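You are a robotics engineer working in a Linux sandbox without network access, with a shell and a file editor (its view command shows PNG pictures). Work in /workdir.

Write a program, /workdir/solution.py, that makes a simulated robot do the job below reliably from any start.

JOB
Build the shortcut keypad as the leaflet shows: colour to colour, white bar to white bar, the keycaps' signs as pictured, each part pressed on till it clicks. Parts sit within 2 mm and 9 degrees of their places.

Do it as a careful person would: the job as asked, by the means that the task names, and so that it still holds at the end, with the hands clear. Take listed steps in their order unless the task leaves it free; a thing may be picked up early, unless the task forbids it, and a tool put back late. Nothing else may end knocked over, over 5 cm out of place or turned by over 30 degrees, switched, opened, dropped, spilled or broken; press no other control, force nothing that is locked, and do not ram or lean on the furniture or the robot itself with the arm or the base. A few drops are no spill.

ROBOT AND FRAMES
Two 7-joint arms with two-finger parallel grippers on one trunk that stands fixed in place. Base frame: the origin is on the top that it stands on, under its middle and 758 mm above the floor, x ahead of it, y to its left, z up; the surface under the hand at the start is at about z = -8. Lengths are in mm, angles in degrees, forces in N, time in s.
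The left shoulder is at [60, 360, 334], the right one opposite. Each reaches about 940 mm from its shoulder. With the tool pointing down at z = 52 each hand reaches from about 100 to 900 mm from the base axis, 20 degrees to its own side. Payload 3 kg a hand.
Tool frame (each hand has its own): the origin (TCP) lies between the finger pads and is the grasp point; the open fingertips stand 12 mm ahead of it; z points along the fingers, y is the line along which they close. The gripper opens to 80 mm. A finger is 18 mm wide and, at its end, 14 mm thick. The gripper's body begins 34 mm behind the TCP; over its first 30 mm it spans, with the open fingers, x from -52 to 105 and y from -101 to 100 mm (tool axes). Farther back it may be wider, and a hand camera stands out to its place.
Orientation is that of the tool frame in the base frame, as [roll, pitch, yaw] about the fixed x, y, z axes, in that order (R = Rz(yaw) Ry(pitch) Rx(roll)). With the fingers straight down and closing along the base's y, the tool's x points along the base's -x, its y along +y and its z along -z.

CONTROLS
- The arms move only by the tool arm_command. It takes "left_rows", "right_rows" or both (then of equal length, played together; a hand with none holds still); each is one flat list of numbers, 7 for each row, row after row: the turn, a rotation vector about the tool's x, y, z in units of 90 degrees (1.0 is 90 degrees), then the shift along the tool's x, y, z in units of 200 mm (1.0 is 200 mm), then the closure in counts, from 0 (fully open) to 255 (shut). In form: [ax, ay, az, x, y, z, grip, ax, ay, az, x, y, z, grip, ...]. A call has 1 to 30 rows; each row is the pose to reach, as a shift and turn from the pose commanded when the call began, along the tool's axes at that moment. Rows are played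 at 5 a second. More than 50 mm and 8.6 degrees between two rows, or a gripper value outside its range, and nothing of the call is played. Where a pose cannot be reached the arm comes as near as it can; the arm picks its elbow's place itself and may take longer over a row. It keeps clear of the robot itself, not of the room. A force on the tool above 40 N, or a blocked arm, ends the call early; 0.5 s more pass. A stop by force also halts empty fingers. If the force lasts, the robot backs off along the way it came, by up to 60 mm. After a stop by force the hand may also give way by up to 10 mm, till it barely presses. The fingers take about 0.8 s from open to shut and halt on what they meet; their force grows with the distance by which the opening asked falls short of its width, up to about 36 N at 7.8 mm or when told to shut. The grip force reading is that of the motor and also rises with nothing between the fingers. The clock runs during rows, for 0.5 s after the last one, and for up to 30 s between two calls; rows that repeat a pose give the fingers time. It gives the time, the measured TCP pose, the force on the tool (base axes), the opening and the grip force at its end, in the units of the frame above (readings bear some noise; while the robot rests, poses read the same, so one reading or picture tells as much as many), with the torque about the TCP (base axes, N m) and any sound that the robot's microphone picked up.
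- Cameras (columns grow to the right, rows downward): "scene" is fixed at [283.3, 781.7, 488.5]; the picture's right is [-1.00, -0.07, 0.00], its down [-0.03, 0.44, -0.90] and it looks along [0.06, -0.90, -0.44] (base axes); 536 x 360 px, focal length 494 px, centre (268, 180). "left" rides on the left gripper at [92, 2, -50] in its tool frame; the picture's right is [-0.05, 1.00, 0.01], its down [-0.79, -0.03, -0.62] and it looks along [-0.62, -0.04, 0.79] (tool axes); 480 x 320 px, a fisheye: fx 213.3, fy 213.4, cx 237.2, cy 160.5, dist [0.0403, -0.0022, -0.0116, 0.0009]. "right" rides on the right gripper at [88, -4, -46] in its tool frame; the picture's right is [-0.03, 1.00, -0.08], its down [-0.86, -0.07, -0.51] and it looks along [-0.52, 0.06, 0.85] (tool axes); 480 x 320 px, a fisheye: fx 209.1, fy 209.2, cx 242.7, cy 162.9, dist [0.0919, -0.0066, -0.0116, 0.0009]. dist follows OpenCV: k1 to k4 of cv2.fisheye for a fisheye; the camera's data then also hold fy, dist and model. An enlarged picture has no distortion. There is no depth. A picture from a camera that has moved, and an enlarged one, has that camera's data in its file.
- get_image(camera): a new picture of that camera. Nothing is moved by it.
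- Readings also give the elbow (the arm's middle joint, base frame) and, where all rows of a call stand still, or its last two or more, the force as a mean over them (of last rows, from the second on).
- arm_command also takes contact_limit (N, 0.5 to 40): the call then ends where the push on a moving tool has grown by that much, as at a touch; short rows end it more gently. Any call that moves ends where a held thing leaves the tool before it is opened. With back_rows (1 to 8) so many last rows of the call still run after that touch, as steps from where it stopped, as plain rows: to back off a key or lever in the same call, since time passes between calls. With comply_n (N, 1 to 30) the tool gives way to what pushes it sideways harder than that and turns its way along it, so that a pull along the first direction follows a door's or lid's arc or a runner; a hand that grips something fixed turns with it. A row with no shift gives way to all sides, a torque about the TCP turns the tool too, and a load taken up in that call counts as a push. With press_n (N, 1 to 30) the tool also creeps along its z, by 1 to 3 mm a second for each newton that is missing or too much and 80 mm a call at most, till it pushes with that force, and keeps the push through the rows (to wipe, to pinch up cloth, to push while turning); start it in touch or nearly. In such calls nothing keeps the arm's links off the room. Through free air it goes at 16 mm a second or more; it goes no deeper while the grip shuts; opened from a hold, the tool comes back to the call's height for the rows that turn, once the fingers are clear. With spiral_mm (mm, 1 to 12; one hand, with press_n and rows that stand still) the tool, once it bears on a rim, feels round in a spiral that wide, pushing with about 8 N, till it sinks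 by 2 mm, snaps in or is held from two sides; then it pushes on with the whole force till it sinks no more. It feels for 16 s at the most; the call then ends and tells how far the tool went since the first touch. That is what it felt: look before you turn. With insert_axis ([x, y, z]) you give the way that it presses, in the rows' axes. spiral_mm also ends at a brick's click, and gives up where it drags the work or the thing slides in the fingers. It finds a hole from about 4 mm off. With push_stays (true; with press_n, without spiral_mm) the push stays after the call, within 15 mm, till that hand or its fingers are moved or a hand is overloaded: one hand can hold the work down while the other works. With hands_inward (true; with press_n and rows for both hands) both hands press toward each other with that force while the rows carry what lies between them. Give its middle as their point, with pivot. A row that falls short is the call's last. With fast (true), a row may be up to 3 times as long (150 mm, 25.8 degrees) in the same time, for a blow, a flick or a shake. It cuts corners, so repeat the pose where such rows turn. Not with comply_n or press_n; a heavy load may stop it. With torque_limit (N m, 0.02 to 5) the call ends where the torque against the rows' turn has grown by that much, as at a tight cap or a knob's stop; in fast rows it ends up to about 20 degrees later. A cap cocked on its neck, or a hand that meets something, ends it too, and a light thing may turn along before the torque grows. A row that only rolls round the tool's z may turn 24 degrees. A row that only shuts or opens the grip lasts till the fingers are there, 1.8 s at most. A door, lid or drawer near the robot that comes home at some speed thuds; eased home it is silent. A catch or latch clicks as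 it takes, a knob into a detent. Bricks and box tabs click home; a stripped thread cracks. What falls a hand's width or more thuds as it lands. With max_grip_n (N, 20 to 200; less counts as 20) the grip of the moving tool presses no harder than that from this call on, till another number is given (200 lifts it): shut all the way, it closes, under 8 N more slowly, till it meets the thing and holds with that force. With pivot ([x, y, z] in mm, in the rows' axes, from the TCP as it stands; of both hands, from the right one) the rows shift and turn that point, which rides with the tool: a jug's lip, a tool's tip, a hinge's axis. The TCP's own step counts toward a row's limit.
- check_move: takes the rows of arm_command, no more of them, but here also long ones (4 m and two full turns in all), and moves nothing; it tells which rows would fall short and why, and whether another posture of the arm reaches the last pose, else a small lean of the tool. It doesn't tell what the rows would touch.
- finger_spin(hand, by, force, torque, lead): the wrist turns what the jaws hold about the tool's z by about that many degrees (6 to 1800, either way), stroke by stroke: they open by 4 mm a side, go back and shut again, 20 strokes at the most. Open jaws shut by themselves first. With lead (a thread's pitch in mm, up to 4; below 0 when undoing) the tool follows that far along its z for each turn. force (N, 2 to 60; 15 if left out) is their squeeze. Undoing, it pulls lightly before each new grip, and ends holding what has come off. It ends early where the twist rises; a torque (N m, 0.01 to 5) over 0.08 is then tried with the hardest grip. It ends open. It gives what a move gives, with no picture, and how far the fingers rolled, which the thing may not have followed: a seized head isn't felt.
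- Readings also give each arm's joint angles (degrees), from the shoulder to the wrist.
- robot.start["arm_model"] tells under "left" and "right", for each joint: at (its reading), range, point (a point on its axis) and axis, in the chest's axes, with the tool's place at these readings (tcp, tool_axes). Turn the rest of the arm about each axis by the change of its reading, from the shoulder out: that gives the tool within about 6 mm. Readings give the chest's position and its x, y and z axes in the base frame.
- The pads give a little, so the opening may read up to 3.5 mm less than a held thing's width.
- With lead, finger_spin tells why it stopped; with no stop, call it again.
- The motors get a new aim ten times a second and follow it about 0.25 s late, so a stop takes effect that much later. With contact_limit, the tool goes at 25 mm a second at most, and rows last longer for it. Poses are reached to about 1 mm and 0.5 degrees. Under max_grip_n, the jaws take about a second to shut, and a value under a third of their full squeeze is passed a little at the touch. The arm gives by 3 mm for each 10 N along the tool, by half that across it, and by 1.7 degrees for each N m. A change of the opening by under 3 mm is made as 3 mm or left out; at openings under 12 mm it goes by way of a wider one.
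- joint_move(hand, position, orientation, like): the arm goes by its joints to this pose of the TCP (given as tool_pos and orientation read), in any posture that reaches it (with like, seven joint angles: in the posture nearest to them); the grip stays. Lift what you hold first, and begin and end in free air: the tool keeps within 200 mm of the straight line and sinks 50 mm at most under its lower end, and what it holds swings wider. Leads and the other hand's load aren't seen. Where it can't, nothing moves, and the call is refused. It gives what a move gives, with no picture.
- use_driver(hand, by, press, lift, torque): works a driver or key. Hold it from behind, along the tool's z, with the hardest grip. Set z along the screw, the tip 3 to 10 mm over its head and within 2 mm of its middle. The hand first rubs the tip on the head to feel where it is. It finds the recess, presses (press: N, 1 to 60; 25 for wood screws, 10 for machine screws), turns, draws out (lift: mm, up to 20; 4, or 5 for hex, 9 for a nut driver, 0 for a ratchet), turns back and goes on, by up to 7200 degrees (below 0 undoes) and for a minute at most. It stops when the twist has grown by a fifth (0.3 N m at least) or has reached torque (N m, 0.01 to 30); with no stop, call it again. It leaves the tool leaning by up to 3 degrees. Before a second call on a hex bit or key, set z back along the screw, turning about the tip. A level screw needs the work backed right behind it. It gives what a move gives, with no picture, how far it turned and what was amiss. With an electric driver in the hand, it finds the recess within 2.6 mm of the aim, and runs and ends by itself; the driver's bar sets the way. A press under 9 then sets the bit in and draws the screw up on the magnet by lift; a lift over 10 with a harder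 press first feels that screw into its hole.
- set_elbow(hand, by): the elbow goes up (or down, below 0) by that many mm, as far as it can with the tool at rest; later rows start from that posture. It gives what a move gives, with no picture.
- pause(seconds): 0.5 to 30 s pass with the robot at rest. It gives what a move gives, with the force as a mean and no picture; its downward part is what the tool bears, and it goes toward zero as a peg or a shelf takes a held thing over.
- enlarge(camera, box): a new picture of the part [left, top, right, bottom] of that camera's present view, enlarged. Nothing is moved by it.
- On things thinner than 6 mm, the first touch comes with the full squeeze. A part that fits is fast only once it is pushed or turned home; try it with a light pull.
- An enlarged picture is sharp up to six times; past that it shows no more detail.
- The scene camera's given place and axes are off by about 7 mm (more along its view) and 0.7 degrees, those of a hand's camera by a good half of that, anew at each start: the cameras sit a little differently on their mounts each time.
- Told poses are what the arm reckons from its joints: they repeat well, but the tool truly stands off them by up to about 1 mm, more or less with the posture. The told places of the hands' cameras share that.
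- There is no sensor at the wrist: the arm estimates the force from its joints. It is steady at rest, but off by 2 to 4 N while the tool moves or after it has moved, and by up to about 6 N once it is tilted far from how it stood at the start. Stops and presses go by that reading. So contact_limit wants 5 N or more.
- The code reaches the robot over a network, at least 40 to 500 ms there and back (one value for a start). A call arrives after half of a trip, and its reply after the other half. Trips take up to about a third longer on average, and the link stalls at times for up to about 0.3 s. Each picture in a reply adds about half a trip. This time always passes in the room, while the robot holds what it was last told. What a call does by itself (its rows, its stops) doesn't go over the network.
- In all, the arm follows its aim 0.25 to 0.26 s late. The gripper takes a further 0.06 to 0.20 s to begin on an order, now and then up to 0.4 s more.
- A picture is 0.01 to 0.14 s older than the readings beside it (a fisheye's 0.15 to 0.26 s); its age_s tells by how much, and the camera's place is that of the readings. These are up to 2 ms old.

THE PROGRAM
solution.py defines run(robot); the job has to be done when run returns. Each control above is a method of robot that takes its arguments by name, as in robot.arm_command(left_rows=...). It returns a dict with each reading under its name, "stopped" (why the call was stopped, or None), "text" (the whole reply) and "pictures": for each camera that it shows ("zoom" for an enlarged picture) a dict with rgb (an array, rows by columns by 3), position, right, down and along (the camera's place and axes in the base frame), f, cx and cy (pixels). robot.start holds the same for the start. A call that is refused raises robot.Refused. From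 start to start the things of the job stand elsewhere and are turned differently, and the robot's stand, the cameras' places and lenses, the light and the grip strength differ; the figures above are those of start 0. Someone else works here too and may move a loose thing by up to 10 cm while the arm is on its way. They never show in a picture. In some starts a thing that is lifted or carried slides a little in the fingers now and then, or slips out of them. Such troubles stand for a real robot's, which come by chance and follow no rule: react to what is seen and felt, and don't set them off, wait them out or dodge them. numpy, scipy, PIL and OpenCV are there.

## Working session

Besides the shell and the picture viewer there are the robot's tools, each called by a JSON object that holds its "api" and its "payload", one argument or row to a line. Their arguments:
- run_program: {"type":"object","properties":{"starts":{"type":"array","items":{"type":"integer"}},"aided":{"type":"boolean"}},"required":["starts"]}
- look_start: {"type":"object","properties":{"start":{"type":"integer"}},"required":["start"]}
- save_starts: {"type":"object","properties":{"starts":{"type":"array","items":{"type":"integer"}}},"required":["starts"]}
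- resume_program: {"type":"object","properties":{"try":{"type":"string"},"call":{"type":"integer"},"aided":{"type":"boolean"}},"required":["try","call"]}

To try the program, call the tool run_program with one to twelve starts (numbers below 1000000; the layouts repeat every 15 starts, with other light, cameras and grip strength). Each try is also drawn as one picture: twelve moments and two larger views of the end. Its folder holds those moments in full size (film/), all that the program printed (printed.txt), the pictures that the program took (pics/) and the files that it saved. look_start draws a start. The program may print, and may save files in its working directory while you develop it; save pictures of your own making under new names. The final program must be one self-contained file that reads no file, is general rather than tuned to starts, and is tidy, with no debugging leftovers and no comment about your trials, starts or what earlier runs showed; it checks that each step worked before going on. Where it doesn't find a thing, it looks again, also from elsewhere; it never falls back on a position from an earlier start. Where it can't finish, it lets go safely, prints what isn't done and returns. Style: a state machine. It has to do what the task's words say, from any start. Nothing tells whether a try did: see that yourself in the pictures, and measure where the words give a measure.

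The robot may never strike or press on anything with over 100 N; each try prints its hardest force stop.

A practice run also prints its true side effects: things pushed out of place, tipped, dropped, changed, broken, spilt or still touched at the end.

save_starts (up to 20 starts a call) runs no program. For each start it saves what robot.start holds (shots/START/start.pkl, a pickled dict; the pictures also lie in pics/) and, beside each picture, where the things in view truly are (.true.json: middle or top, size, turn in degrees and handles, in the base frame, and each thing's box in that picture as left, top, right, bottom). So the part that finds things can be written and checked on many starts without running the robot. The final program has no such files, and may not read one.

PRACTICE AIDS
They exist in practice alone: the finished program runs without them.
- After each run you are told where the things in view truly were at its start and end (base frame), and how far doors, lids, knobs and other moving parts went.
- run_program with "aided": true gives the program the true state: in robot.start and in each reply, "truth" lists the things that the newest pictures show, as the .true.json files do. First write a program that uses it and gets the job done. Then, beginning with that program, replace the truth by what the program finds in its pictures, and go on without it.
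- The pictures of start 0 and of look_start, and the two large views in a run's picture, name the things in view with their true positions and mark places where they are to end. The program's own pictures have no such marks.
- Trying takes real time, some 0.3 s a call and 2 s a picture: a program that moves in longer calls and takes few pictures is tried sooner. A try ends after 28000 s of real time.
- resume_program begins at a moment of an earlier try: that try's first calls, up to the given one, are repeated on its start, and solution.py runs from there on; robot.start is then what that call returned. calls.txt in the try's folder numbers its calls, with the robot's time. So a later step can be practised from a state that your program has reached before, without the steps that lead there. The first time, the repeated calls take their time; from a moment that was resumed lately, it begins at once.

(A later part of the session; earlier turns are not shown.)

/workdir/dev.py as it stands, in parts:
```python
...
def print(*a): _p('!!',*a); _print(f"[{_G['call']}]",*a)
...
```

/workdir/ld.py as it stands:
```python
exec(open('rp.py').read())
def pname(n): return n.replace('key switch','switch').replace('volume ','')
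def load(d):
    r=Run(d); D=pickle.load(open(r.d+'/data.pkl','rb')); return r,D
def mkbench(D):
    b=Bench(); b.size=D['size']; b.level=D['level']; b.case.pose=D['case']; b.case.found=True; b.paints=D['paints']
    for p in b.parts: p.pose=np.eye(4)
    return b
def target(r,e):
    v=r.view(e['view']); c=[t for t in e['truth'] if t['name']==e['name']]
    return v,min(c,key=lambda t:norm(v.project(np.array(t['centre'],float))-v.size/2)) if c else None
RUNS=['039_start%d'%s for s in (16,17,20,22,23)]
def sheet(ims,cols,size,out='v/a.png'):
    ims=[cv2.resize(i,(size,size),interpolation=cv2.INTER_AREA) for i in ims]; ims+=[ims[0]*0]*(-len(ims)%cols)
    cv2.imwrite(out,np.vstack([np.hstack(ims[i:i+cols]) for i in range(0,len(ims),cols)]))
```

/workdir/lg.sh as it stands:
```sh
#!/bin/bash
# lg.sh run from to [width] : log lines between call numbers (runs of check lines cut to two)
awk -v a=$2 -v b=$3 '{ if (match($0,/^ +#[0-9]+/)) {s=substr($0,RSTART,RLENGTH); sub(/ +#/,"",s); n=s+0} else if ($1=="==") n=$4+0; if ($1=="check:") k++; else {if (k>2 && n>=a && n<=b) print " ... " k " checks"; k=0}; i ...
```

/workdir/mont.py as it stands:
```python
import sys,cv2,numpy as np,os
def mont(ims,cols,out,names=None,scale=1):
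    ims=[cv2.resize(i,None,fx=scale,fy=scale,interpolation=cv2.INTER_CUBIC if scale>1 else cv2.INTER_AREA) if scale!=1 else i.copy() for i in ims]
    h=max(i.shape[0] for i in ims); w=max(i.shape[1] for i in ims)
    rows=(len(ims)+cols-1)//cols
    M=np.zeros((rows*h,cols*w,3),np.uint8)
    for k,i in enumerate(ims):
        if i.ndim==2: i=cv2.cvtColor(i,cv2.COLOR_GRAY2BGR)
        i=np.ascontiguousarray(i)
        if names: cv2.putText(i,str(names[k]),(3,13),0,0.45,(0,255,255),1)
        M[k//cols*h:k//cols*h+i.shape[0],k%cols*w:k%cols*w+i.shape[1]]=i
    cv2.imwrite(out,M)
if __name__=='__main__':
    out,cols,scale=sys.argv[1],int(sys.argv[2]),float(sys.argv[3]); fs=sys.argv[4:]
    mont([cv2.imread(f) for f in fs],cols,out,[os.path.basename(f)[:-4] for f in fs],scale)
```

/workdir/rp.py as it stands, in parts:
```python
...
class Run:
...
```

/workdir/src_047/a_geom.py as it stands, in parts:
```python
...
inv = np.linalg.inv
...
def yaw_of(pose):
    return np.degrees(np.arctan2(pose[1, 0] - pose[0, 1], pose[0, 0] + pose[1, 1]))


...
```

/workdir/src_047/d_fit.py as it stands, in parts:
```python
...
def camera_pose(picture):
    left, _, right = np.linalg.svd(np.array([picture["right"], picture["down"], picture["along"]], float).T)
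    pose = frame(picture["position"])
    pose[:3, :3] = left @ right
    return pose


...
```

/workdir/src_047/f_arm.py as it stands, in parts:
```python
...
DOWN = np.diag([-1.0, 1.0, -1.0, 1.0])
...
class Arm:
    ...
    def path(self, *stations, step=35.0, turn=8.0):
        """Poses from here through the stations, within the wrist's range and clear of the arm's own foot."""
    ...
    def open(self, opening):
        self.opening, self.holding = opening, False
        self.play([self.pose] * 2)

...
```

```bash
cd /workdir && cat rp.py && cat > t43.py <<'E'
exec(open('ld.py').read())
for d in sorted(glob.glob('runs/04[0-7]_start*')):
    if not os.path.exists(d+'/fits.pkl'): continue
    try: r=Run(d[5:])
    except Exception as x: continue
    out=[]
    for e in r.log:
        if e['name']=='display' and e['state'] in('carry','align'):
            V=r.views[e['view']]; tool=camera_pose(V['pic'])@inv(V['told'])
            g=inv(e['pose'])@tool
            out.append(f"v{e['view']} q{e['q']:.2f} h{yaw_of(g@DOWN):.1f} l{np.degrees(np.arcsin(g[2,0])):.1f} r{np.degrees(np.arcsin(g[2,1])):.1f}")
    if out: print(d[5:],' | '.join(out[:4]))
E
python t43.py 2>&1 | tail -50
```

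```text
import glob,pickle,time,sys
for _f in sorted(glob.glob('src/[a-h]_*.py')): exec(open(_f).read())
from mont import mont
np.set_printoptions(precision=2,suppress=True,linewidth=200)
def show(p): return f'{p[:3,3]}{turn_of(p).round(1)}'
class Run:
    def __init__(s,d):
        s.d=glob.glob('runs/'+d+'*')[0]; D=pickle.load(open(s.d+'/fits.pkl','rb')); s.log=D['log']; s.V=D['views']; s.files=sorted(glob.glob(s.d+'/pics/*_zoom.png'),key=lambda f:int(f.split('/')[-1].split('_')[0]))
        s.files=s.files[-len(s.V):]
    def view(s,i):
        v=s.V[i]; m=Mount(v['told']); m.true=v['true']; pic=dict(v['pic']); pic['rgb']=cv2.imread(s.files[i-1])[...,::-1]
        w=View(pic,m,v['gap']); w.id=i; return w
    def bench(s,e):
        b=Bench(); b.size=e['size']; b.level=e['level']; b.case.pose=e['case']; b.case.found=True
        for p,st in zip(b.parts,e.get('parts',[])): p.pose,p.found,p.seated=st
        t=b.case if e['name']=='case' else b.board if e['name']=='board' else b.parts[e['index']] if 'index' in e else next(p for p in b.parts if p.name==e['name'])
        return b,t
def overlay(view,shape,pose,blockers=(),text=None):
    im=cv2.convertScaleAbs(view.rgb[...,::-1].copy(),alpha=min(2.5,100/view.rgb.mean()))
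    o=Outline(view,shape,pose,blockers); o.snap(max(2,.4*o.px_per_mm))
    e=abs(((o.pixels-o.targets)*o.normals).sum(1))
    for u,f,k in zip(o.pixels,o.found,e): cv2.circle(im,(int(u[0]*16),int(u[1]*16)),20 if o.px_per_mm>4 else 10,(0,255,0) if f and k<max(.7,.17*o.px_per_mm) else (255,0,255),-1,cv2.LINE_AA,4)
    if text: cv2.putText(im,text,(3,14),0,.5,(0,255,255),1)
    return im
Traceback (most recent call last):
  File "/workdir/t43.py", line 3, in <module>
    if not os.path.exists(d+'/fits.pkl'): continue
           ^^
NameError: name 'os' is not defined. Did you forget to import 'os'?
```

```bash
cd /workdir && sed -i 's/^for d in/import os\nfor d in/; s/r.views\[/r.V[/' t43.py && python t43.py 2>&1 | tail -50
```

```text
040_start16 v27 q0.95 h-0.1 l-0.2 r-0.0 | v29 q0.92 h-0.2 l-0.1 r0.1
040_start20 v39 q0.84 h0.0 l0.3 r0.3 | v41 q0.84 h0.0 l0.5 r0.3
042_start102 v33 q0.97 h-0.2 l0.7 r-0.0 | v35 q0.95 h-0.2 l0.8 r-0.2
042_start104 v27 q0.94 h89.5 l14.8 r0.3 | v29 q0.89 h89.7 l14.7 r0.4
042_start90 v26 q0.95 h90.4 l1.0 r0.4 | v28 q0.94 h90.9 l0.8 r0.5
042_start91 v27 q0.98 h-0.1 l0.9 r-0.5 | v29 q0.93 h-0.0 l0.6 r-0.4 | v31 q0.95 h-0.1 l1.3 r-0.5
042_start93 v40 q0.98 h-0.2 l12.6 r-0.0 | v42 q0.97 h0.2 l12.3 r0.7
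042_start99 v39 q0.96 h-90.0 l1.0 r0.3 | v41 q0.81 h-89.7 l0.9 r0.4 | v43 q0.79 h-89.6 l0.9 r0.4
043_start21 v25 q0.93 h-179.2 l0.0 r0.3 | v27 q0.94 h-179.2 l0.3 r0.2
043_start25 v28 q0.94 h-179.7 l0.6 r0.2 | v30 q0.92 h-179.9 l0.0 r0.3
043_start26 v27 q0.90 h89.9 l11.9 r-0.2 | v29 q0.89 h89.9 l11.9 r-0.2
043_start28 v30 q0.87 h-89.7 l-0.1 r-0.0 | v32 q0.84 h-89.9 l0.6 r-0.2
043_start29 v28 q0.99 h89.5 l13.0 r-0.6 | v30 q0.91 h90.2 l12.1 r0.1
044_start20 v43 q0.89 h-91.2 l-12.3 r-0.2 | v45 q0.92 h-90.3 l-11.7 r0.4 | v47 q0.86 h-89.9 l-12.3 r0.3 | v49 q0.89 h-91.4 l-12.3 r-0.2
044_start23 v51 q0.98 h91.0 l11.9 r1.0 | v53 q0.96 h90.8 l12.2 r0.9
045_start105 v27 q0.94 h90.2 l12.0 r0.0 | v29 q0.97 h89.8 l12.8 r-0.4
045_start106 v28 q0.88 h-0.3 l0.7 r-0.5 | v30 q0.89 h0.0 l0.3 r-0.2
045_start107 v26 q0.94 h-179.9 l0.4 r-0.0 | v28 q0.95 h-179.9 l0.7 r0.7
045_start109 v28 q0.88 h-89.8 l-1.2 r0.1 | v30 q0.89 h-89.8 l-1.2 r0.1
045_start110 v28 q0.95 h89.6 l0.8 r-0.0 | v30 q0.98 h89.5 l0.7 r-0.1
045_start111 v25 q0.96 h179.8 l0.3 r0.1 | v27 q0.87 h179.8 l0.3 r0.3
045_start112 v27 q0.86 h90.6 l0.3 r0.7 | v29 q0.95 h90.8 l1.4 r0.8
045_start113 v27 q0.95 h-89.8 l0.3 r0.3 | v29 q0.89 h-89.8 l0.2 r0.2
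045_start114 v35 q0.94 h-90.2 l0.5 r-0.1 | v37 q0.74 h-90.7 l1.5 r-0.8 | v39 q0.68 h-90.5 l1.0 r-0.6 | v41 q0.65 h-90.2 l0.5 r-0.4
047_start105 v27 q0.97 h90.0 l12.6 r-0.1 | v29 q0.94 h90.1 l12.2 r0.0
047_start108 v34 q0.99 h0.0 l12.4 r0.3 | v36 q0.99 h0.1 l12.4 r0.3
047_start113 v28 q0.99 h-89.8 l0.6 r0.1 | v30 q0.88 h-89.9 l0.4 r0.1
047_start114 v35 q0.93 h-90.4 l0.6 r-0.4 | v37 q0.72 h-90.3 l0.7 r-0.5
047_start115 v27 q0.93 h-179.9 l0.6 r0.1 | v29 q0.89 h179.7 l0.7 r0.0
047_start116 v26 q0.87 h89.1 l11.9 r-0.5 | v28 q0.79 h90.6 l16.4 r1.6 | v30 q0.86 h89.8 l13.3 r0.1 | v32 q0.85 h89.7 l13.1 r0.0
047_start117 v34 q0.97 h-0.2 l1.0 r-0.3 | v36 q0.95 h-0.2 l0.9 r-0.4
047_start118 v30 q0.79 h-87.6 l-12.2 r0.8 | v32 q0.78 h-89.9 l-11.9 r0.3 | v34 q0.82 h-87.4 l-29.7 r1.1 | v39 q0.87 h-89.7 l-29.7 r0.3
047_start119 v33 q0.91 h0.0 l0.6 r-0.4 | v35 q0.91 h0.1 l0.7 r0.0
047_start120 v24 q0.87 h90.0 l-0.8 r0.1 | v26 q0.97 h89.9 l1.2 r0.0
```

```bash
cd /workdir && awk '/#122 /,/Setback in find_case/' runs/047_start118/log.txt | cut -c1-150 | awk '{k=$0; sub(/short by.*/,"",k); if (k!=last) print; last=k}' | head -30; tail -15 runs/047_start118/log.txt | cut -c1-200; ls runs/047_start118 | grep -v jpg; cat t41.py; python - <<'E'
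import pickle
s=pickle.load(open('shots/0/start.pkl','rb')); print(s['arm_model']['left']['range'])
E
```

```text
      #122 3r  [297.4, 12.1, 58.3] F [-1.1, -1.8, 0.0] gap 52.2  
== find_case call 122 t=179 real=240 left display
      check: left hand would fall short: row 4, 5, 6, 7, 8, 9, 10, 11, 12, 13 (row 4: joint 5, 6 at its end (1 is at the shoulder); short by 23.0 mm a
      check: left hand would fall short: row 3, 4, 5, 6, 7, 8, 9, 10, 11, 12, 13 (row 3: joint 5, 6 at its end (1 is at the shoulder); short by 9.0 mm
      check: left hand would fall short: row 4, 5, 6, 7, 8, 9, 10, 11, 12, 13 (row 4: joint 5, 6 at its end (1 is at the shoulder); short by 11.0 mm a
      check: left hand would fall short: row 3, 4, 5, 6, 7, 8, 9, 10, 11, 12, 13 (row 3: joint 5, 6 at its end (1 is at the shoulder); short by 15.0 m
      check: left hand would fall short: row 4, 5, 6, 7, 8, 9, 10, 11, 12, 13 (row 4: joint 5, 6 at its end (1 is at the shoulder); short by 14.0 mm a
      check: left hand would fall short: row 3, 4, 5, 6, 7, 8, 9, 10, 11, 12, 13 (row 3: joint 5, 6 at its end (1 is at the shoulder); short by 18.0 m
      check: left hand would fall short: row 4, 5, 6, 7, 8, 9, 10, 11, 12, 13 (row 4: joint 5, 6 at its end (1 is at the shoulder); short by 17.0 mm a
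      check: left hand would fall short: row 3, 4, 5, 6, 7, 8, 9, 10, 11, 12, 13 (row 3: joint 5, 6 at its end (1 is at the shoulder); short by 20.0 m
      check: left hand would fall short: row 4, 5, 6, 7, 8, 9, 10, 11, 12, 13, 14, 15, 16 (row 4: joint 5, 6 at its end (1 is at the shoulder); short 
      check: left hand would fall short: row 5, 6, 7, 8, 9, 10, 11, 12, 13, 14, 15, 16 (row 5: joint 5, 6 at its end (1 is at the shoulder); short by 
      check: left hand would fall short: row 4, 5, 6, 7, 8, 9, 10, 11, 12, 13, 14, 15, 16 (row 4: joint 5, 6 at its end (1 is at the shoulder); short 
      check: left hand would fall short: row 3, 4, 5, 6, 7, 8, 9, 10, 11, 12, 13, 14, 15, 16 (row 3: joint 5, 6 at its end (1 is at the shoulder); sho
      check: left hand would fall short: row 4, 5, 6, 7, 8, 9, 10, 11, 12, 13, 14, 15, 16 (row 4: joint 5, 6 at its end (1 is at the shoulder); short 
      check: left hand would fall short: row 5, 6, 7, 8, 9, 10, 11, 12, 13, 14, 15, 16 (row 5: joint 5, 6 at its end (1 is at the shoulder); short by 
      check: left hand would fall short: row 4, 5, 6, 7, 8, 9, 10, 11, 12, 13, 14, 15, 16 (row 4: joint 5, 6 at its end (1 is at the shoulder); short 
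      check: left hand would fall short: row 3, 4, 5, 6, 7, 8, 9, 10, 11, 12, 13, 14, 15, 16 (row 3: joint 5, 6 at its end (1 is at the shoulder); sho
      check: left hand would fall short: row 4, 5, 6, 7, 8, 9, 10, 11, 12, 13, 14, 15, 16 (row 4: joint 5, 6 at its end (1 is at the shoulder); short 
      check: left hand would fall short: row 3, 4, 5, 6, 7, 8, 9, 10, 11, 12, 13, 14, 15, 16 (row 3: joint 5, 6 at its end (1 is at the shoulder); sho
      check: left hand would fall short: row 3, 4, 5, 6, 7, 8, 9, 10 (row 3: joint 5, 6 at its end (1 is at the shoulder); short by 22.0 mm and 6.0 de
      check: left hand would fall short: row 3, 4, 5, 6, 7, 8, 9, 10, 11 (row 3: joint 5, 6 at its end (1 is at the shoulder); short by 27.0 mm and 8.
      check: left hand would fall short: row 2, 3, 4, 5, 6, 7, 8, 9, 10, 11 (row 2: joint 5, 6 at its end (1 is at the shoulder); short by 7.0 mm and 
      check: left hand would fall short: row 3, 4, 5, 6, 7, 8, 9, 10, 11 (row 3: joint 5, 6 at its end (1 is at the shoulder); short by 15.0 mm and 6.
      check: left hand would fall short: row 3, 4, 5, 6, 7, 8, 9, 10 (row 3: joint 5, 6 at its end (1 is at the shoulder); short by 25.0 mm and 7.0 de
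      check: left hand would fall short: row 2, 3, 4, 5, 6, 7, 8, 9, 10, 11 (row 2: joint 5, 6 at its end (1 is at the shoulder); short by 4.0 mm and 
      check: left hand would fall short: row 3, 4, 5, 6, 7, 8, 9, 10, 11 (row 3: joint 5, 6 at its end (1 is at the shoulder); short by 19.0 mm and 7.
      check: left hand would fall short: row 3, 4, 5, 6, 7, 8, 9, 10 (row 3: joint 5, 6 at its end (1 is at the shoulder); short by 29.0 mm and 7.0 de
      check: left hand would fall short: row 2, 3, 4, 5, 6, 7, 8, 9, 10 (row 2: joint 5, 6 at its end (1 is at the shoulder); short by 4.0 mm and 1.0 
      check: left hand would fall short: row 3, 4, 5, 6, 7, 8, 9, 10 (row 3: joint 5, 6 at its end (1 is at the shoulder); short by 16.0 mm and 5.0 de
      check: left hand would fall short: row 3, 4, 5, 6, 7, 8, 9, 10 (row 3: joint 5, 6 at its end (1 is at the shoulder); short by 29.0 mm and 7.0 degrees; another posture of the arm reaches the last
      check: left hand would fall short: row 2, 3, 4, 5, 6, 7, 8, 9, 10 (row 2: joint 5, 6 at its end (1 is at the shoulder); short by 5.0 mm and 1.0 degrees; another posture of the arm reaches the la
      check: left hand would fall short: row 3, 4, 5, 6, 7, 8, 9, 10 (row 3: joint 5, 6 at its end (1 is at the shoulder); short by 16.0 mm and 5.0 degrees; another posture of the arm reaches the last
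      check: left hand would fall short: row 2, 3, 4, 5, 6, 7, 8, 9, 10, 11 (row 2: joint 5, 6 at its end (1 is at the shoulder); short by 7.0 mm and 2.0 degrees; another posture of the arm reaches th
      check: left hand would fall short: row 2, 3, 4, 5, 6, 7, 8, 9, 10, 11 (row 2: joint 5, 6 at its end (1 is at the shoulder); short by 12.0 mm and 3.0 degrees; another posture of the arm reaches t
      check: left hand would fall short: row 3, 4, 5, 6, 7, 8, 9, 10, 11 (row 3: joint 5, 6 at its end (1 is at the shoulder); short by 23.0 mm and 8.0 degrees; another posture of the arm reaches the 
!! Setback in find_case: no view from above is in reach
== recover call 335 t=228 real=298 left display
      #336 2r  [297.3, 12.1, 59.2] F [-0.3, -1.3, -0.1] gap 79.9  
== finish call 336 t=244 real=298 left display
      #337 5r  [296.8, 11.6, 123.8] F [-0.1, 0.0, -0.3] gap 79.9  
      #340 4r  [296.9, 11.6, 123.7] F [-0.1, 0.0, -0.3] gap 79.9  
      #341 joint_move [ 52   2   6 157  31  13 -61] [110.0, 280.1, 647.1] 
      #344 16r  [278.3, -21.1, 311.5] F [-1.3, 0.2, -1.3] gap 79.9  
!! Not fitted: display, yellow switch, green switch, red switch, purple switch, orange switch, blue switch, yellow keycap, green keycap, red keycap, purple keycap, orange keycap, blue keycap, knob, kn
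calls.txt
film
film.png
fits.pkl
log.txt
pics
printed.txt
room.npy
solution.py
exec(open('ld.py').read())
import types
r=Run(sys.argv[1]); s=int(sys.argv[1].split('start')[1])%15
e=next(e for e in r.log if e['state']=='approach' and e['view']>=int(sys.argv[2])); b,t=r.bench(e); b.board.pose=next(x for x in r.log if x['name']=='board')['pose']; b.room=np.load(r.d+'/room.npy')
st=pickle.load(open(f'shots/{s}/start.pkl','rb')); arms=[Arm(types.SimpleNamespace(start=st),x) for x in('left','right')]; P=Planner(b,arms); P.lay_out_tray()
print(t.name,b.seat(t)[:3,3])
for arm in arms:
    for g in P.grasps(t):
        c,y=P.endings(arm,t,g); a,z=t.pose@g,spun(b.seat(t),y)@g
        f=lambda x:f'tw {arm.twist(x):4.0f} slack {arm.slack(at_height(x,b.level+44)):4.0f} body {P.body_room(x):4.0f} hand {P.hand_room(x):3.0f}'
        print(arm.side[0],f'{yaw_of(g@DOWN):4.0f}/{np.degrees(np.arcsin(g[2,0])):3.0f} pick {P.cost(arm,t,t.pose,g):5.1f}',f(a),f'| end {c:5.1f}',f(z))
[[-164.0, 164.0], [-99.0, 99.0], [-164.0, 164.0], [6.0, 174.0], [-164.0, 164.0], [-33.0, 179.0], [-209.0, 119.0]]
```

```bash
cd /workdir && ./lg.sh 047_start108 335 560 190 | grep -vE "CENTRE|^ #[0-9]+ [23]r|== (grip|recover)|PART|checks|check \(" | head -150
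```

```text
 #335 14r [294.7, -169.7, 57.4] Fz 0.0 gap 14.2 [100 10 -46 168 51 9 -7]
 find v67 case q=1.00 [ 259.58 -207.4 13.18][ -0. 0. 100.] d [-0.23 -0.06 0.17][-0. 0. 0.] 
 find_held v68 purple switch q=0.93 [ 295.04 -169.93 39.12][ -0.3 0.1 100. ] d [-0.16 -0.36 0.23][ 0.1 0.3 -0.2] hue 0.22 tilt 0 under 26.1
== align call 337 t=481 real=498 right purple switch
 #338 5r [294.2, -169.2, 32.5] Fz -0.8 gap 14.2 
 find v69 case q=0.99 [ 259.59 -207.33 13.39][ -0. 0. 100.] d [ 0.07 -0.02 0.39][-0. 0. 0.] 
 find_held v70 purple switch q=0.93 [ 294.27 -169.2 14.39][ 0.3 0.1 100. ] d [-0.02 0.12 -0.09][ 0. -0. 0.] hue 0.07 tilt 0 under 1.3
== insert call 342 t=487 real=504 right purple switch
 #343 5r [294.6, -169.5, 28.7] Fz -0.4 gap 14.2 
== press call 343 t=488 real=506 right purple switch
 #344 4r [294.6, -169.7, 27.6] Fz 4.1 gap 14.1 
 #345 4r [294.6, -169.7, 27.5] Fz 12.8 gap 14.1 
 #346 4r [294.6, -169.7, 27.3] Fz 20.2 gap 14.1 
 #348 8r [294.4, -169.8, 26.4] Fz -3.7 gap 14.1 
 #350 4r [294.5, -169.6, 58.0] Fz -1.6 gap 23.9 
== check call 350 t=500 real=519 right purple switch
 find v71 case q=1.00 [ 259.68 -207.39 13.08][-0. -0. 99.8] d [-0.08 -0.08 0.08][-0. 0. -0.2] 
 settle v72 purple switch q=0.90 [ 294.21 -170.02 8.26][ -0. -0. 100.] d [-0.16 0.51 0.14][-0. 0. 0.2] hue 0.00 tilt 0 under -4.7
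 settle v72 purple switch q=0.40 [ 295.32 -169.82 8.51][ -0. 0. 100.] d [-0.15 -0.62 -0.41][0. 0. 0.3] hue 0.00 tilt 0 under -4.5
 settle v72 purple switch q=0.35 [ 295.7 -169.74 8.63][ -0. 0. 100.2] d [-0.14 -1. -1.1 ][0. 0. 0.4] hue 0.01 tilt 0 under -4.4
 settle v72 purple switch q=0.40 [ 296.55 -169.6 8.56][ -0. 0. 100.] d [-0.15 -1.86 -1.97][0. 0. 0.2] hue 0.01 tilt 0 under -4.4
 settle v72 purple switch q=0.37 [ 297.12 -169.49 8.62][ -0. 0. 100.] d [-0.14 -2.44 -2.7 ][-0. 0. 0.3] hue 0.00 tilt 0 under -4.4
 settle v72 purple switch q=0.29 [ 298.07 -169.32 8.73][ -0. -0. 100.1] d [-0.13 -3.41 -3.4 ][-0. 0. 0.3] hue 0.00 tilt 0 under -4.3
 STAND purple switch -0.4 [-0.16 0.51 0.14][-0. 0. 0.2]
== approach call 352 t=500 real=521 right orange switch
 PLAN cost 0.0 right yaw 0 rest None grasp 0/0 twist 58 radius 285 hand 99 fingers [24.26 14.68]
 #355 13r [334.2, -393.0, 99.4] Fz -0.5 gap 23.9 [ 121 21 -110 174 56 24 -130]
 #356 joint_move [ 113 32 -98 172 70 35 -138] [71.9, -182.1, 608.1] 
 find_loose v73 orange switch q=0.96 [ 332.2 -441.94 16.62][ 0. 0. 86.4] d [0.74 0.01 0.01][ 0. 0. -0.1] hue 0.00 tilt 0 under 3.6
 #359 5r [332.7, -442.2, 50.2] Fz 1.0 gap 23.9 [ 76 30 -69 166 85 29 -160]
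 #360 joint_move [ 60 17 -57 167 74 15 -155] [187.0, -278.0, 624.1] 
 #361 joint_move [ 35 10 -35 169 59 7 -145] [183.9, -332.1, 635.0] 
 find_loose v74 orange switch q=0.99 [ 331.9 -442.2 16.63][ 0. 0. 86.5] d [-0.28 0.28 0. ][0. 0. 0.1] hue 0.00 tilt 0 under 3.6
 #364 10r {'contact_limit': 8} [332.5, -441.9, 35.3] Fz 0.5 gap 23.9 
== carry call 366 t=518 real=538 right orange switch
 #368 10r [299.6, -200.6, 57.4] Fz 0.1 gap 14.2 [ 76 5 -32 172 39 5 -93]
 #369 joint_move [ 90 7 -43 170 50 7 -101] [115.1, -260.9, 640.0] 
 find v75 case q=0.99 [ 259.52 -207.28 12.72][-0. 0. 99.8] d [ 0.14 0.15 -0.28][ 0. 0. -0.] 
 find_held v76 orange switch q=0.64 [ 300.53 -205.24 39.25][-18.2 15.6 99.1] d [-4.26 -0.82 0.94][-0. 21. 0.3] hue 0.15 tilt 21 under 24.1
!! Setback in carry: the orange switch has slid too far
== set_down call 372 t=526 real=548 right orange switch
 #374 10r [335.7, -421.4, 51.9] Fz -0.5 gap 14.2 [ 55 12 -54 166 97 17 -138]
 #375 joint_move [ 28 8 -28 166 96 12 -140] [179.2, -341.0, 637.1] 
 #376 9r {'contact_limit': 8} [335.4, -421.5, 35.8] Fz 1.4 gap 14.2 ['stopped in row 9 (right hand): the force on the tool changed by as much as was asked; the commanded pose now l'] [ 28 13
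== approach call 378 t=536 real=562 right orange switch
 PLAN cost 0.2 right yaw None rest [ 336.34 -420.72 16.61][ 0. 0. 45.] grasp 0/0 twist 12 radius 284 hand 99 fingers [24.26 12.6 ]
 #381 6r [372.3, -384.7, 92.2] Fz -0.1 gap 24.1 [101 36 -85 163 57 37 -84]
 #382 joint_move [104 14 -98 167 19 23 -57] [123.1, -276.0, 642.8] 
 find_loose v77 orange switch q=0.97 [ 338.53 -418.89 16.62][ 0. 0. 44.9] d [ 4.07 -0.05 0.27][ 0.6 -9.4 -0.3] hue 0.01 tilt 0 under 3.6
 #385 5r [338.9, -419.3, 50.1] Fz -0.3 gap 24.1 [ 20 7 -18 171 48 3 -91]
 #386 joint_move [ 26 8 -23 170 52 4 -94] [180.9, -336.9, 637.2] 
 find_loose v78 orange switch q=0.99 [ 338.38 -418.96 16.62][ 0. 0. 44.9] d [-0.16 0.05 0. ][0. 0. 0.] hue 0.00 tilt 0 under 3.6
 #390 10r {'contact_limit': 8} [338.6, -419.1, 35.0] Fz -0.5 gap 24.1 
== set_down call 392 t=558 real=575 right orange switch
 #394 4r [336.7, -421.3, 51.8] Fz -0.1 gap 14.2 
 #395 joint_move [ 37 8 -33 170 56 5 -97] [178.1, -327.9, 637.1] 
 #396 9r {'contact_limit': 8} [337.0, -421.2, 35.8] Fz 0.3 gap 14.2 [ 29 14 -23 166 74 5 -112]
== approach call 398 t=567 real=580 right orange switch
 PLAN cost 1.5 right yaw 0 rest None grasp 0/0 twist 12 radius 284 hand 99 fingers [24.26 13.14]
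 #401 6r [402.0, -435.7, 108.3] Fz -0.8 gap 24.3 [ 52 -8 -70 164 -23 20 -42]
 #402 joint_move [ -9 -3 -3 165 -1 18 -57] [122.1, -375.1, 653.9] 
 #405 5r [372.5, -386.0, 99.6] Fz 0.4 gap 24.3 [ -5 -6 1 171 1 16 -50]
 find_loose v79 orange switch q=0.99 [ 336.51 -420.95 16.62][ 0. 0. 45.2] d [-0.01 0.28 -0.8 ][-0.2 -0.1 0.4] hue 0.01 tilt 0 under 3.6
 #408 6r [336.2, -420.8, 50.2] Fz 0.7 gap 24.3 [-26 6 5 173 -31 1 -36]
 #409 joint_move [-61 9 32 170 -58 6 -16] [155.9, -441.9, 635.1] 
 find_loose v80 orange switch q=0.99 [ 336.45 -420.88 16.62][ 0. 0. 45.1] d [ 0. 0.09 -0. ][ 0. 0. -0.1] hue 0.00 tilt 0 under 3.6
 #412 10r {'contact_limit': 8} [336.3, -421.1, 35.8] Fz 0.4 gap 24.3 
== carry call 414 t=587 real=590 right orange switch
 #416 10r [337.0, -415.4, 58.2] Fz 0.6 gap 14.2 ["stopped in row 2 (right hand): the arm was blocked (arm near the robot's body); the commanded pose is now the "] [-54 4 32 173 -35 4 -34]
!! Setback in carry: stopped in row 2 (right hand): the arm was blocked (arm near the robot's body); the commanded pose is now the measured one
== set_down call 417 t=589 real=592 right orange switch
 #436 6r [403.0, -429.6, 107.7] Fz -0.4 gap 14.2 [-61 -5 53 165 13 19 -67]
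 #437 joint_move [-14 -3 3 165 0 18 -58] [123.0, -372.0, 653.9] 
 #439 8r [320.3, -324.1, 51.8] Fz 0.7 gap 14.2 [-80 -22 112 169 84 20 -94]
 #441 9r {'contact_limit': 8} [320.4, -324.5, 35.4] Fz 0.9 gap 14.2 [ -86 -27 120 167 92 24 -101]
== approach call 443 t=608 real=605 right orange switch
 PLAN cost 3.0 right yaw 0 rest None grasp 0/0 twist -8 radius 263 hand 99 fingers [24.26 14.57]
 #446 6r [406.5, -313.2, 108.0] Fz 0.0 gap 24.3 [-70 -27 91 161 57 32 -77]
 #447 joint_move [ 6 -3 2 165 0 18 -37] [123.0, -350.9, 654.0] 
 #450 5r [356.0, -289.5, 100.4] Fz 0.0 gap 24.3 [ 9 -8 5 173 2 14 -33]
 #451 joint_move [-40 -14 65 171 40 19 -59] [77.1, -276.0, 649.0] 
 find_loose v81 orange switch q=0.99 [ 321.33 -324.91 16.62][ 0. 0. 45.1] d [ 0.1 -0.79 -0.2 ][ 0.2 -0. -0.1] hue 0.00 tilt 0 under 3.6
 #454 6r [320.8, -324.6, 50.1] Fz 1.7 gap 24.3 [-111 -9 138 171 68 7 -86]
 find_loose v82 orange switch q=0.99 [ 320.67 -324.85 16.62][ 0. 0. 45.1] d [-0.42 0.5 -0. ][ 0. 0. -0.] hue 0.00 tilt 0 under 3.6
 #458 10r {'contact_limit': 8} [320.5, -324.6, 35.3] Fz 1.3 gap 24.3 
== carry call 460 t=629 real=616 right orange switch
 #462 10r [299.9, -200.4, 56.5] Fz 0.3 gap 9.3 ['stopped in row 8 (right hand): the held thing left the tool; the commanded pose is now the measured one'] [ -84 -8 132 170 50 8 -101]
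!! Setback in carry: stopped in row 8 (right hand): the held thing left the tool; the commanded pose is now the measured one
== survey call 463 t=632 real=618 right orange switch
 #466 6r [351.7, -165.9, 109.3] Fz 0.2 gap 12.3 
 #467 joint_move [ 32 -4 1 165 -1 19 -65] [111.9, -325.0, 655.0] 
 #470 16r [303.6, -207.3, 305.7] Fz 0.6 gap 79.4 
 find_loose v84 orange switch q=0.64 [ 318.48 -268.49 -1.01][ 75.8 -14.7 -18.8] d [ 5.35 2.98 -17.62][ 75.8 -14.7 -18.8] hue 0.03 tilt 77 under -20.4
 find_loose v85 orange switch q=0.64 [ 254.16 -177.86 12.7 ][ 0. 0. 99.7] d [ 1.04 -8.39 -3.92][ 0. 0. 99.7] hue 0.21 tilt 0 under -0.3
 find_loose v86 orange switch q=0.42 [ 398.13 -300.47 23.22][ 32.2 58.6 -35.3] d [-9. -1. 6.6][ 32.2 58.6 -35.3] hue 0.03 tilt 66 under 3.6
 find_loose v84 orange switch q=0.00 [ 303.71 -235.78 12.7 ][0. 0. 0.] d [ 0.59 -0.32 -3.92][0. 0. 0.] hue 0.78 tilt 0 under -0.3
 find_loose v84 orange switch q=0.00 [ 265.3 -229.72 12.7 ][0. 0. 0.] d [ 0.18 -0.25 -3.92][0. 0. 0.] hue 0.65 tilt 0 under -0.3
 find_loose v84 orange switch q=0.40 [ 296.31 -205.13 12.7 ][ -0. -0. -170.1] d [-0.82 -1.67 -3.92][ -0. -0. -170.1] hue 0.00 tilt 0 under -0.3
 find_loose v85 orange switch q=0.00 [ 295.63 -156.94 12.7 ][0. 0. 0.] d [ 0.5 0.52 -3.92][0. 0. 0.] hue 0.57 tilt 0 under -0.3
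 find_loose v87 orange switch q=0.32 [ 326.76 -363.64 28.99][-135.6 11.9 -4.6] d [ -2.37 -10.18 12.37][-135.6 11.9 -4.6] hue 0.01 tilt 136 under 3.6
== approach call 475 t=642 real=714 right orange switch
 PLAN cost 25.5 right yaw None rest [ 421.63 -358.26 23.05][50.9 57.2 95.2] grasp 30/-58 twist -146 radius 270 hand 93 fingers [27.36 5.04]
 #478 14r [321.7, -320.7, 100.8] Fz -0.1 gap 27.6 [-50 -45 85 173 78 46 42]
 find_loose v88 orange switch q=0.86 [ 317.9 -268.24 -1. ][ 75.7 -15.1 -19.4] d [-0.63 0.01 -0.01][-0. -0.6 -0.2] hue 0.01 tilt 77 under -20.4
 #481 6r [314.8, -270.6, 49.4] Fz -0.1 gap 27.6 [-58 -42 106 168 92 40 44]
 #482 joint_move [ 77 10 -39 170 66 7 55] [136.9, -259.0, 634.9] 
 find_loose v89 orange switch q=0.74 [ 318.04 -268.5 -0.95][ 76.4 -15.4 -18.9] d [0.23 0.01 0.19][0.7 0.1 0.4] hue 0.01 tilt 78 under -20.4
 #486 10r {'contact_limit': 8} [315.1, -271.5, 9.3] Fz 0.4 gap 27.6 
 #488 6r [314.3, -270.6, 58.0] Fz -0.4 gap 15.6 
== set_down call 488 t=728 real=736 right orange switch
 #490 20r [424.5, -360.7, 48.9] Fz -0.6 gap 15.6 [ 1 14 8 156 77 5 -112]
 #491 10r {'contact_limit': 8} [424.2, -361.5, 32.9] Fz 1.4 gap 15.6 [ -1 18 10 153 86 3 -122]
 #493 4r [424.5, -361.2, 58.0] Fz -0.6 gap 27.6 
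== approach call 493 t=739 real=747 right orange switch
 PLAN cost 16.1 right yaw None rest [ 326.47 -325.01 22.11][ 38.8 -45.7 -78.9] grasp -4/-67 twist -30 radius 364 hand 53 fingers [23.14 3.57]
 #496 8r [472.6, -346.8, 100.2] Fz 0.8 gap 23.6 [ 31 7 -27 154 9 20 -20]
 find_loose v90 orange switch q=0.75 [ 422.7 -359.08 24.33][58.1 84.6 83.9] d [0.23 1.46 2.06][23.8 6.8 -4.7] hue 0.01 tilt 90 under 3.6
== approach call 497 t=746 real=755 right orange switch
 PLAN cost 18.8 right yaw None rest [ 327.69 -324.72 23.16][ 60.7 -60.4 -74.7] grasp 0/-90 twist -25 radius 366 hand 42 fingers [24.35 7.83]
 #500 4r [471.9, -340.2, 100.0] Fz -0.1 gap 23.6 
 find_loose v91 orange switch q=0.78 [ 422.69 -359.09 24.36][58.5 84.8 83.8] d [-0.01 0.03 -0.01][ 0.3 -0. 0.2] hue 0.01 tilt 91 under 3.6
 #503 6r [425.5, -358.0, 49.9] Fz 2.0 gap 23.6 [ 23 13 -17 160 22 9 -36]
 find_loose v92 orange switch q=0.95 [ 422.73 -358.92 24.52][59.2 85.6 83.2] d [0.15 0.16 0.1 ][ 1. -0. 0.1] hue 0.00 tilt 92 under 3.6
 #506 10r {'contact_limit': 8} [425.8, -357.7, 33.0] Fz 0.8 gap 23.6 
 #508 4r [426.0, -357.7, 57.7] Fz 0.0 gap 14.4 
== set_down call 508 t=764 real=767 right orange switch
 #510 23r [326.6, -324.3, 47.6] Fz 0.3 gap 14.4 [ -14 5 20 170 0 18 -174]
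 #511 10r {'contact_limit': 8} [326.4, -324.4, 32.5] Fz 0.3 gap 14.4 ['stopped in row 10 (right hand): the force on the tool changed by as much as was asked; the commanded pose now '] [ -9 9
 #513 4r [326.0, -324.7, 57.7] Fz 0.0 gap 24.5 
== approach call 513 t=776 real=781 right orange switch
 PLAN cost 4.7 right yaw None rest [ 320.33 -322.45 18.39][17.6 0.1 -0.3] grasp 0/67 twist -53 radius 258 hand 99 fingers [24.35 11.04]
 #516 26r [364.3, -324.1, 110.5] Fz -0.4 gap 24.5 [-28 -10 54 174 64 3 -37]
 #517 joint_move [-46 -17 76 171 78 10 -47] [69.0, -253.1, 643.1] 
 find_loose v93 orange switch q=0.94 [ 327.52 -324.73 23.03][ 59.6 -59.9 -74.9] d [ 0.41 -0.49 0.19][-1.4 -0.3 0.5] hue 0.00 tilt 77 under 3.6
 #520 6r [314.9, -324.9, 49.8] Fz 0.8 gap 24.5 [-74 -28 115 169 116 20 -71]
 find_loose v94 orange switch q=0.70 [ 327.59 -324.39 23. ][ 59.3 -59.6 -75.1] d [-0.34 -0.01 -0.07][-0.4 -0. -0. ] hue 0.02 tilt 77 under 3.6
 #524 10r {'contact_limit': 8} [315.7, -323.7, 32.6] Fz 1.1 gap 24.5 
 #526 4r [315.6, -324.0, 57.8] Fz -0.6 gap 14.6 
== set_down call 526 t=808 real=803 right orange switch
 #528 17r [319.6, -320.6, 50.0] Fz 1.1 gap 14.6 [-61 -51 119 163 27 37 -66]
 #530 9r {'contact_limit': 8} [319.1, -320.7, 33.3] Fz 0.5 gap 14.6 [-65 -52 124 161 28 35 -66]
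 #532 8r [319.5, -320.7, 58.5] Fz 0.1 gap 24.5 [ -97 -6 124 173 60 6 -123]
== approach call 532 t=818 real=817 right orange switch
 PLAN cost 9.4 right yaw None rest [ 320.33 -324.72 16.62][-0. 0.1 -0. ] grasp 0/18 twist 38 radius 262 hand 92 fingers [24.28 17.89]
 #535 6r [406.1, -307.4, 107.8] Fz -0.1 gap 24.5 [ -67 -17 87 162 43 25 -111]
 #536 joint_move [ 4 -3 5 165 1 18 -82] [123.0, -347.9, 653.9] 
 #539 6r [320.1, -278.4, 99.4] Fz -0.2 gap 24.5 [ -36 -24 74 174 61 26 -112]
 #540 joint_move [ -39 -29 78 173 66 30 -115] [5.1, -211.0, 619.0] 
 find_loose v95 orange switch q=0.96 [ 319.12 -322.33 16.62][ 0. 0. 89.4] d [-0.58 -0.01 -1.53][-14. 13.7 89.1] hue 0.00 tilt 0 under 3.6
== approach call 541 t=835 real=825 right orange switch
```

```bash
cd /workdir && diff -rq src src_047; grep -n "cramped" src/*.py; sed -n 1,84p src/a_geom.py
```

```text
src/f_arm.py:92:    def cramped(self):
src/i_job.py:54:        if not stations and self.arm.cramped:
src/i_job.py:72:        """If the arm is cramped, takes the hand to where it can be eased; by the joints, if rows stall."""
src/i_job.py:76:        if arm.cramped and not self.view_from(frame(place - start[:3, 3]) @ start for place in places):
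src/i_job.py:78:                if arm.cramped:
import itertools
from collections import namedtuple
from contextlib import suppress

import cv2
import numpy as np
from numpy.lib.stride_tricks import sliding_window_view
from scipy.ndimage import gaussian_filter1d
from scipy.optimize import least_squares, linear_sum_assignment
from scipy.spatial import ConvexHull, cKDTree
from scipy.spatial.transform import Rotation


# ---------------------------------------------------------------- geometry

inv = np.linalg.inv
norm = np.linalg.norm


def unit(v):
    v = np.asarray(v, float)
    return v / np.maximum(np.linalg.norm(v, axis=-1, keepdims=True), 1e-9)


def wrap(angle, period=360.0):
    return (angle + period / 2) % period - period / 2


def frame(shift=(0, 0, 0), turn=(0, 0, 0)):
    """A 4 x 4 pose from a shift (mm) and a rotation vector (degrees)."""
    pose = np.eye(4)
    pose[:3, :3] = cv2.Rodrigues(np.radians(np.asarray(turn, float)))[0]
    pose[:3, 3] = shift
    return pose


def upright(position, yaw):
    return frame(position, (0, 0, yaw))


def scaled(size):
    return np.diag([size, size, size, 1.0])


def apply(pose, points):
    return np.asarray(points, float) @ pose[:3, :3].T + pose[:3, 3]


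def turn_of(pose):
    return Rotation.from_matrix(pose[:3, :3]).as_rotvec(degrees=True)


def yaw_of(pose):
    return np.degrees(np.arctan2(pose[1, 0] - pose[0, 1], pose[0, 0] + pose[1, 1]))


def tilt_of(pose):
    return np.degrees(np.arccos(np.clip(pose[2, 2], -1, 1)))


def bearing(v):
    return np.degrees(np.arctan2(v[1], v[0]))


def raised(pose, by):
    return frame((0, 0, by)) @ pose


def at_height(pose, z):
    return raised(pose, z - pose[2, 3])


def spun(pose, yaw):
    return pose @ upright((0, 0, 0), yaw)


def alike(first, second, distance, angle):
    step = inv(first) @ second
    return norm(step[:3, 3]) <= distance and np.trace(step[:3, :3]) >= 1 + 2 * np.cos(np.radians(angle))


def around(point, radius):
    return point + radius * np.vstack([np.eye(3), -np.eye(3)])
```

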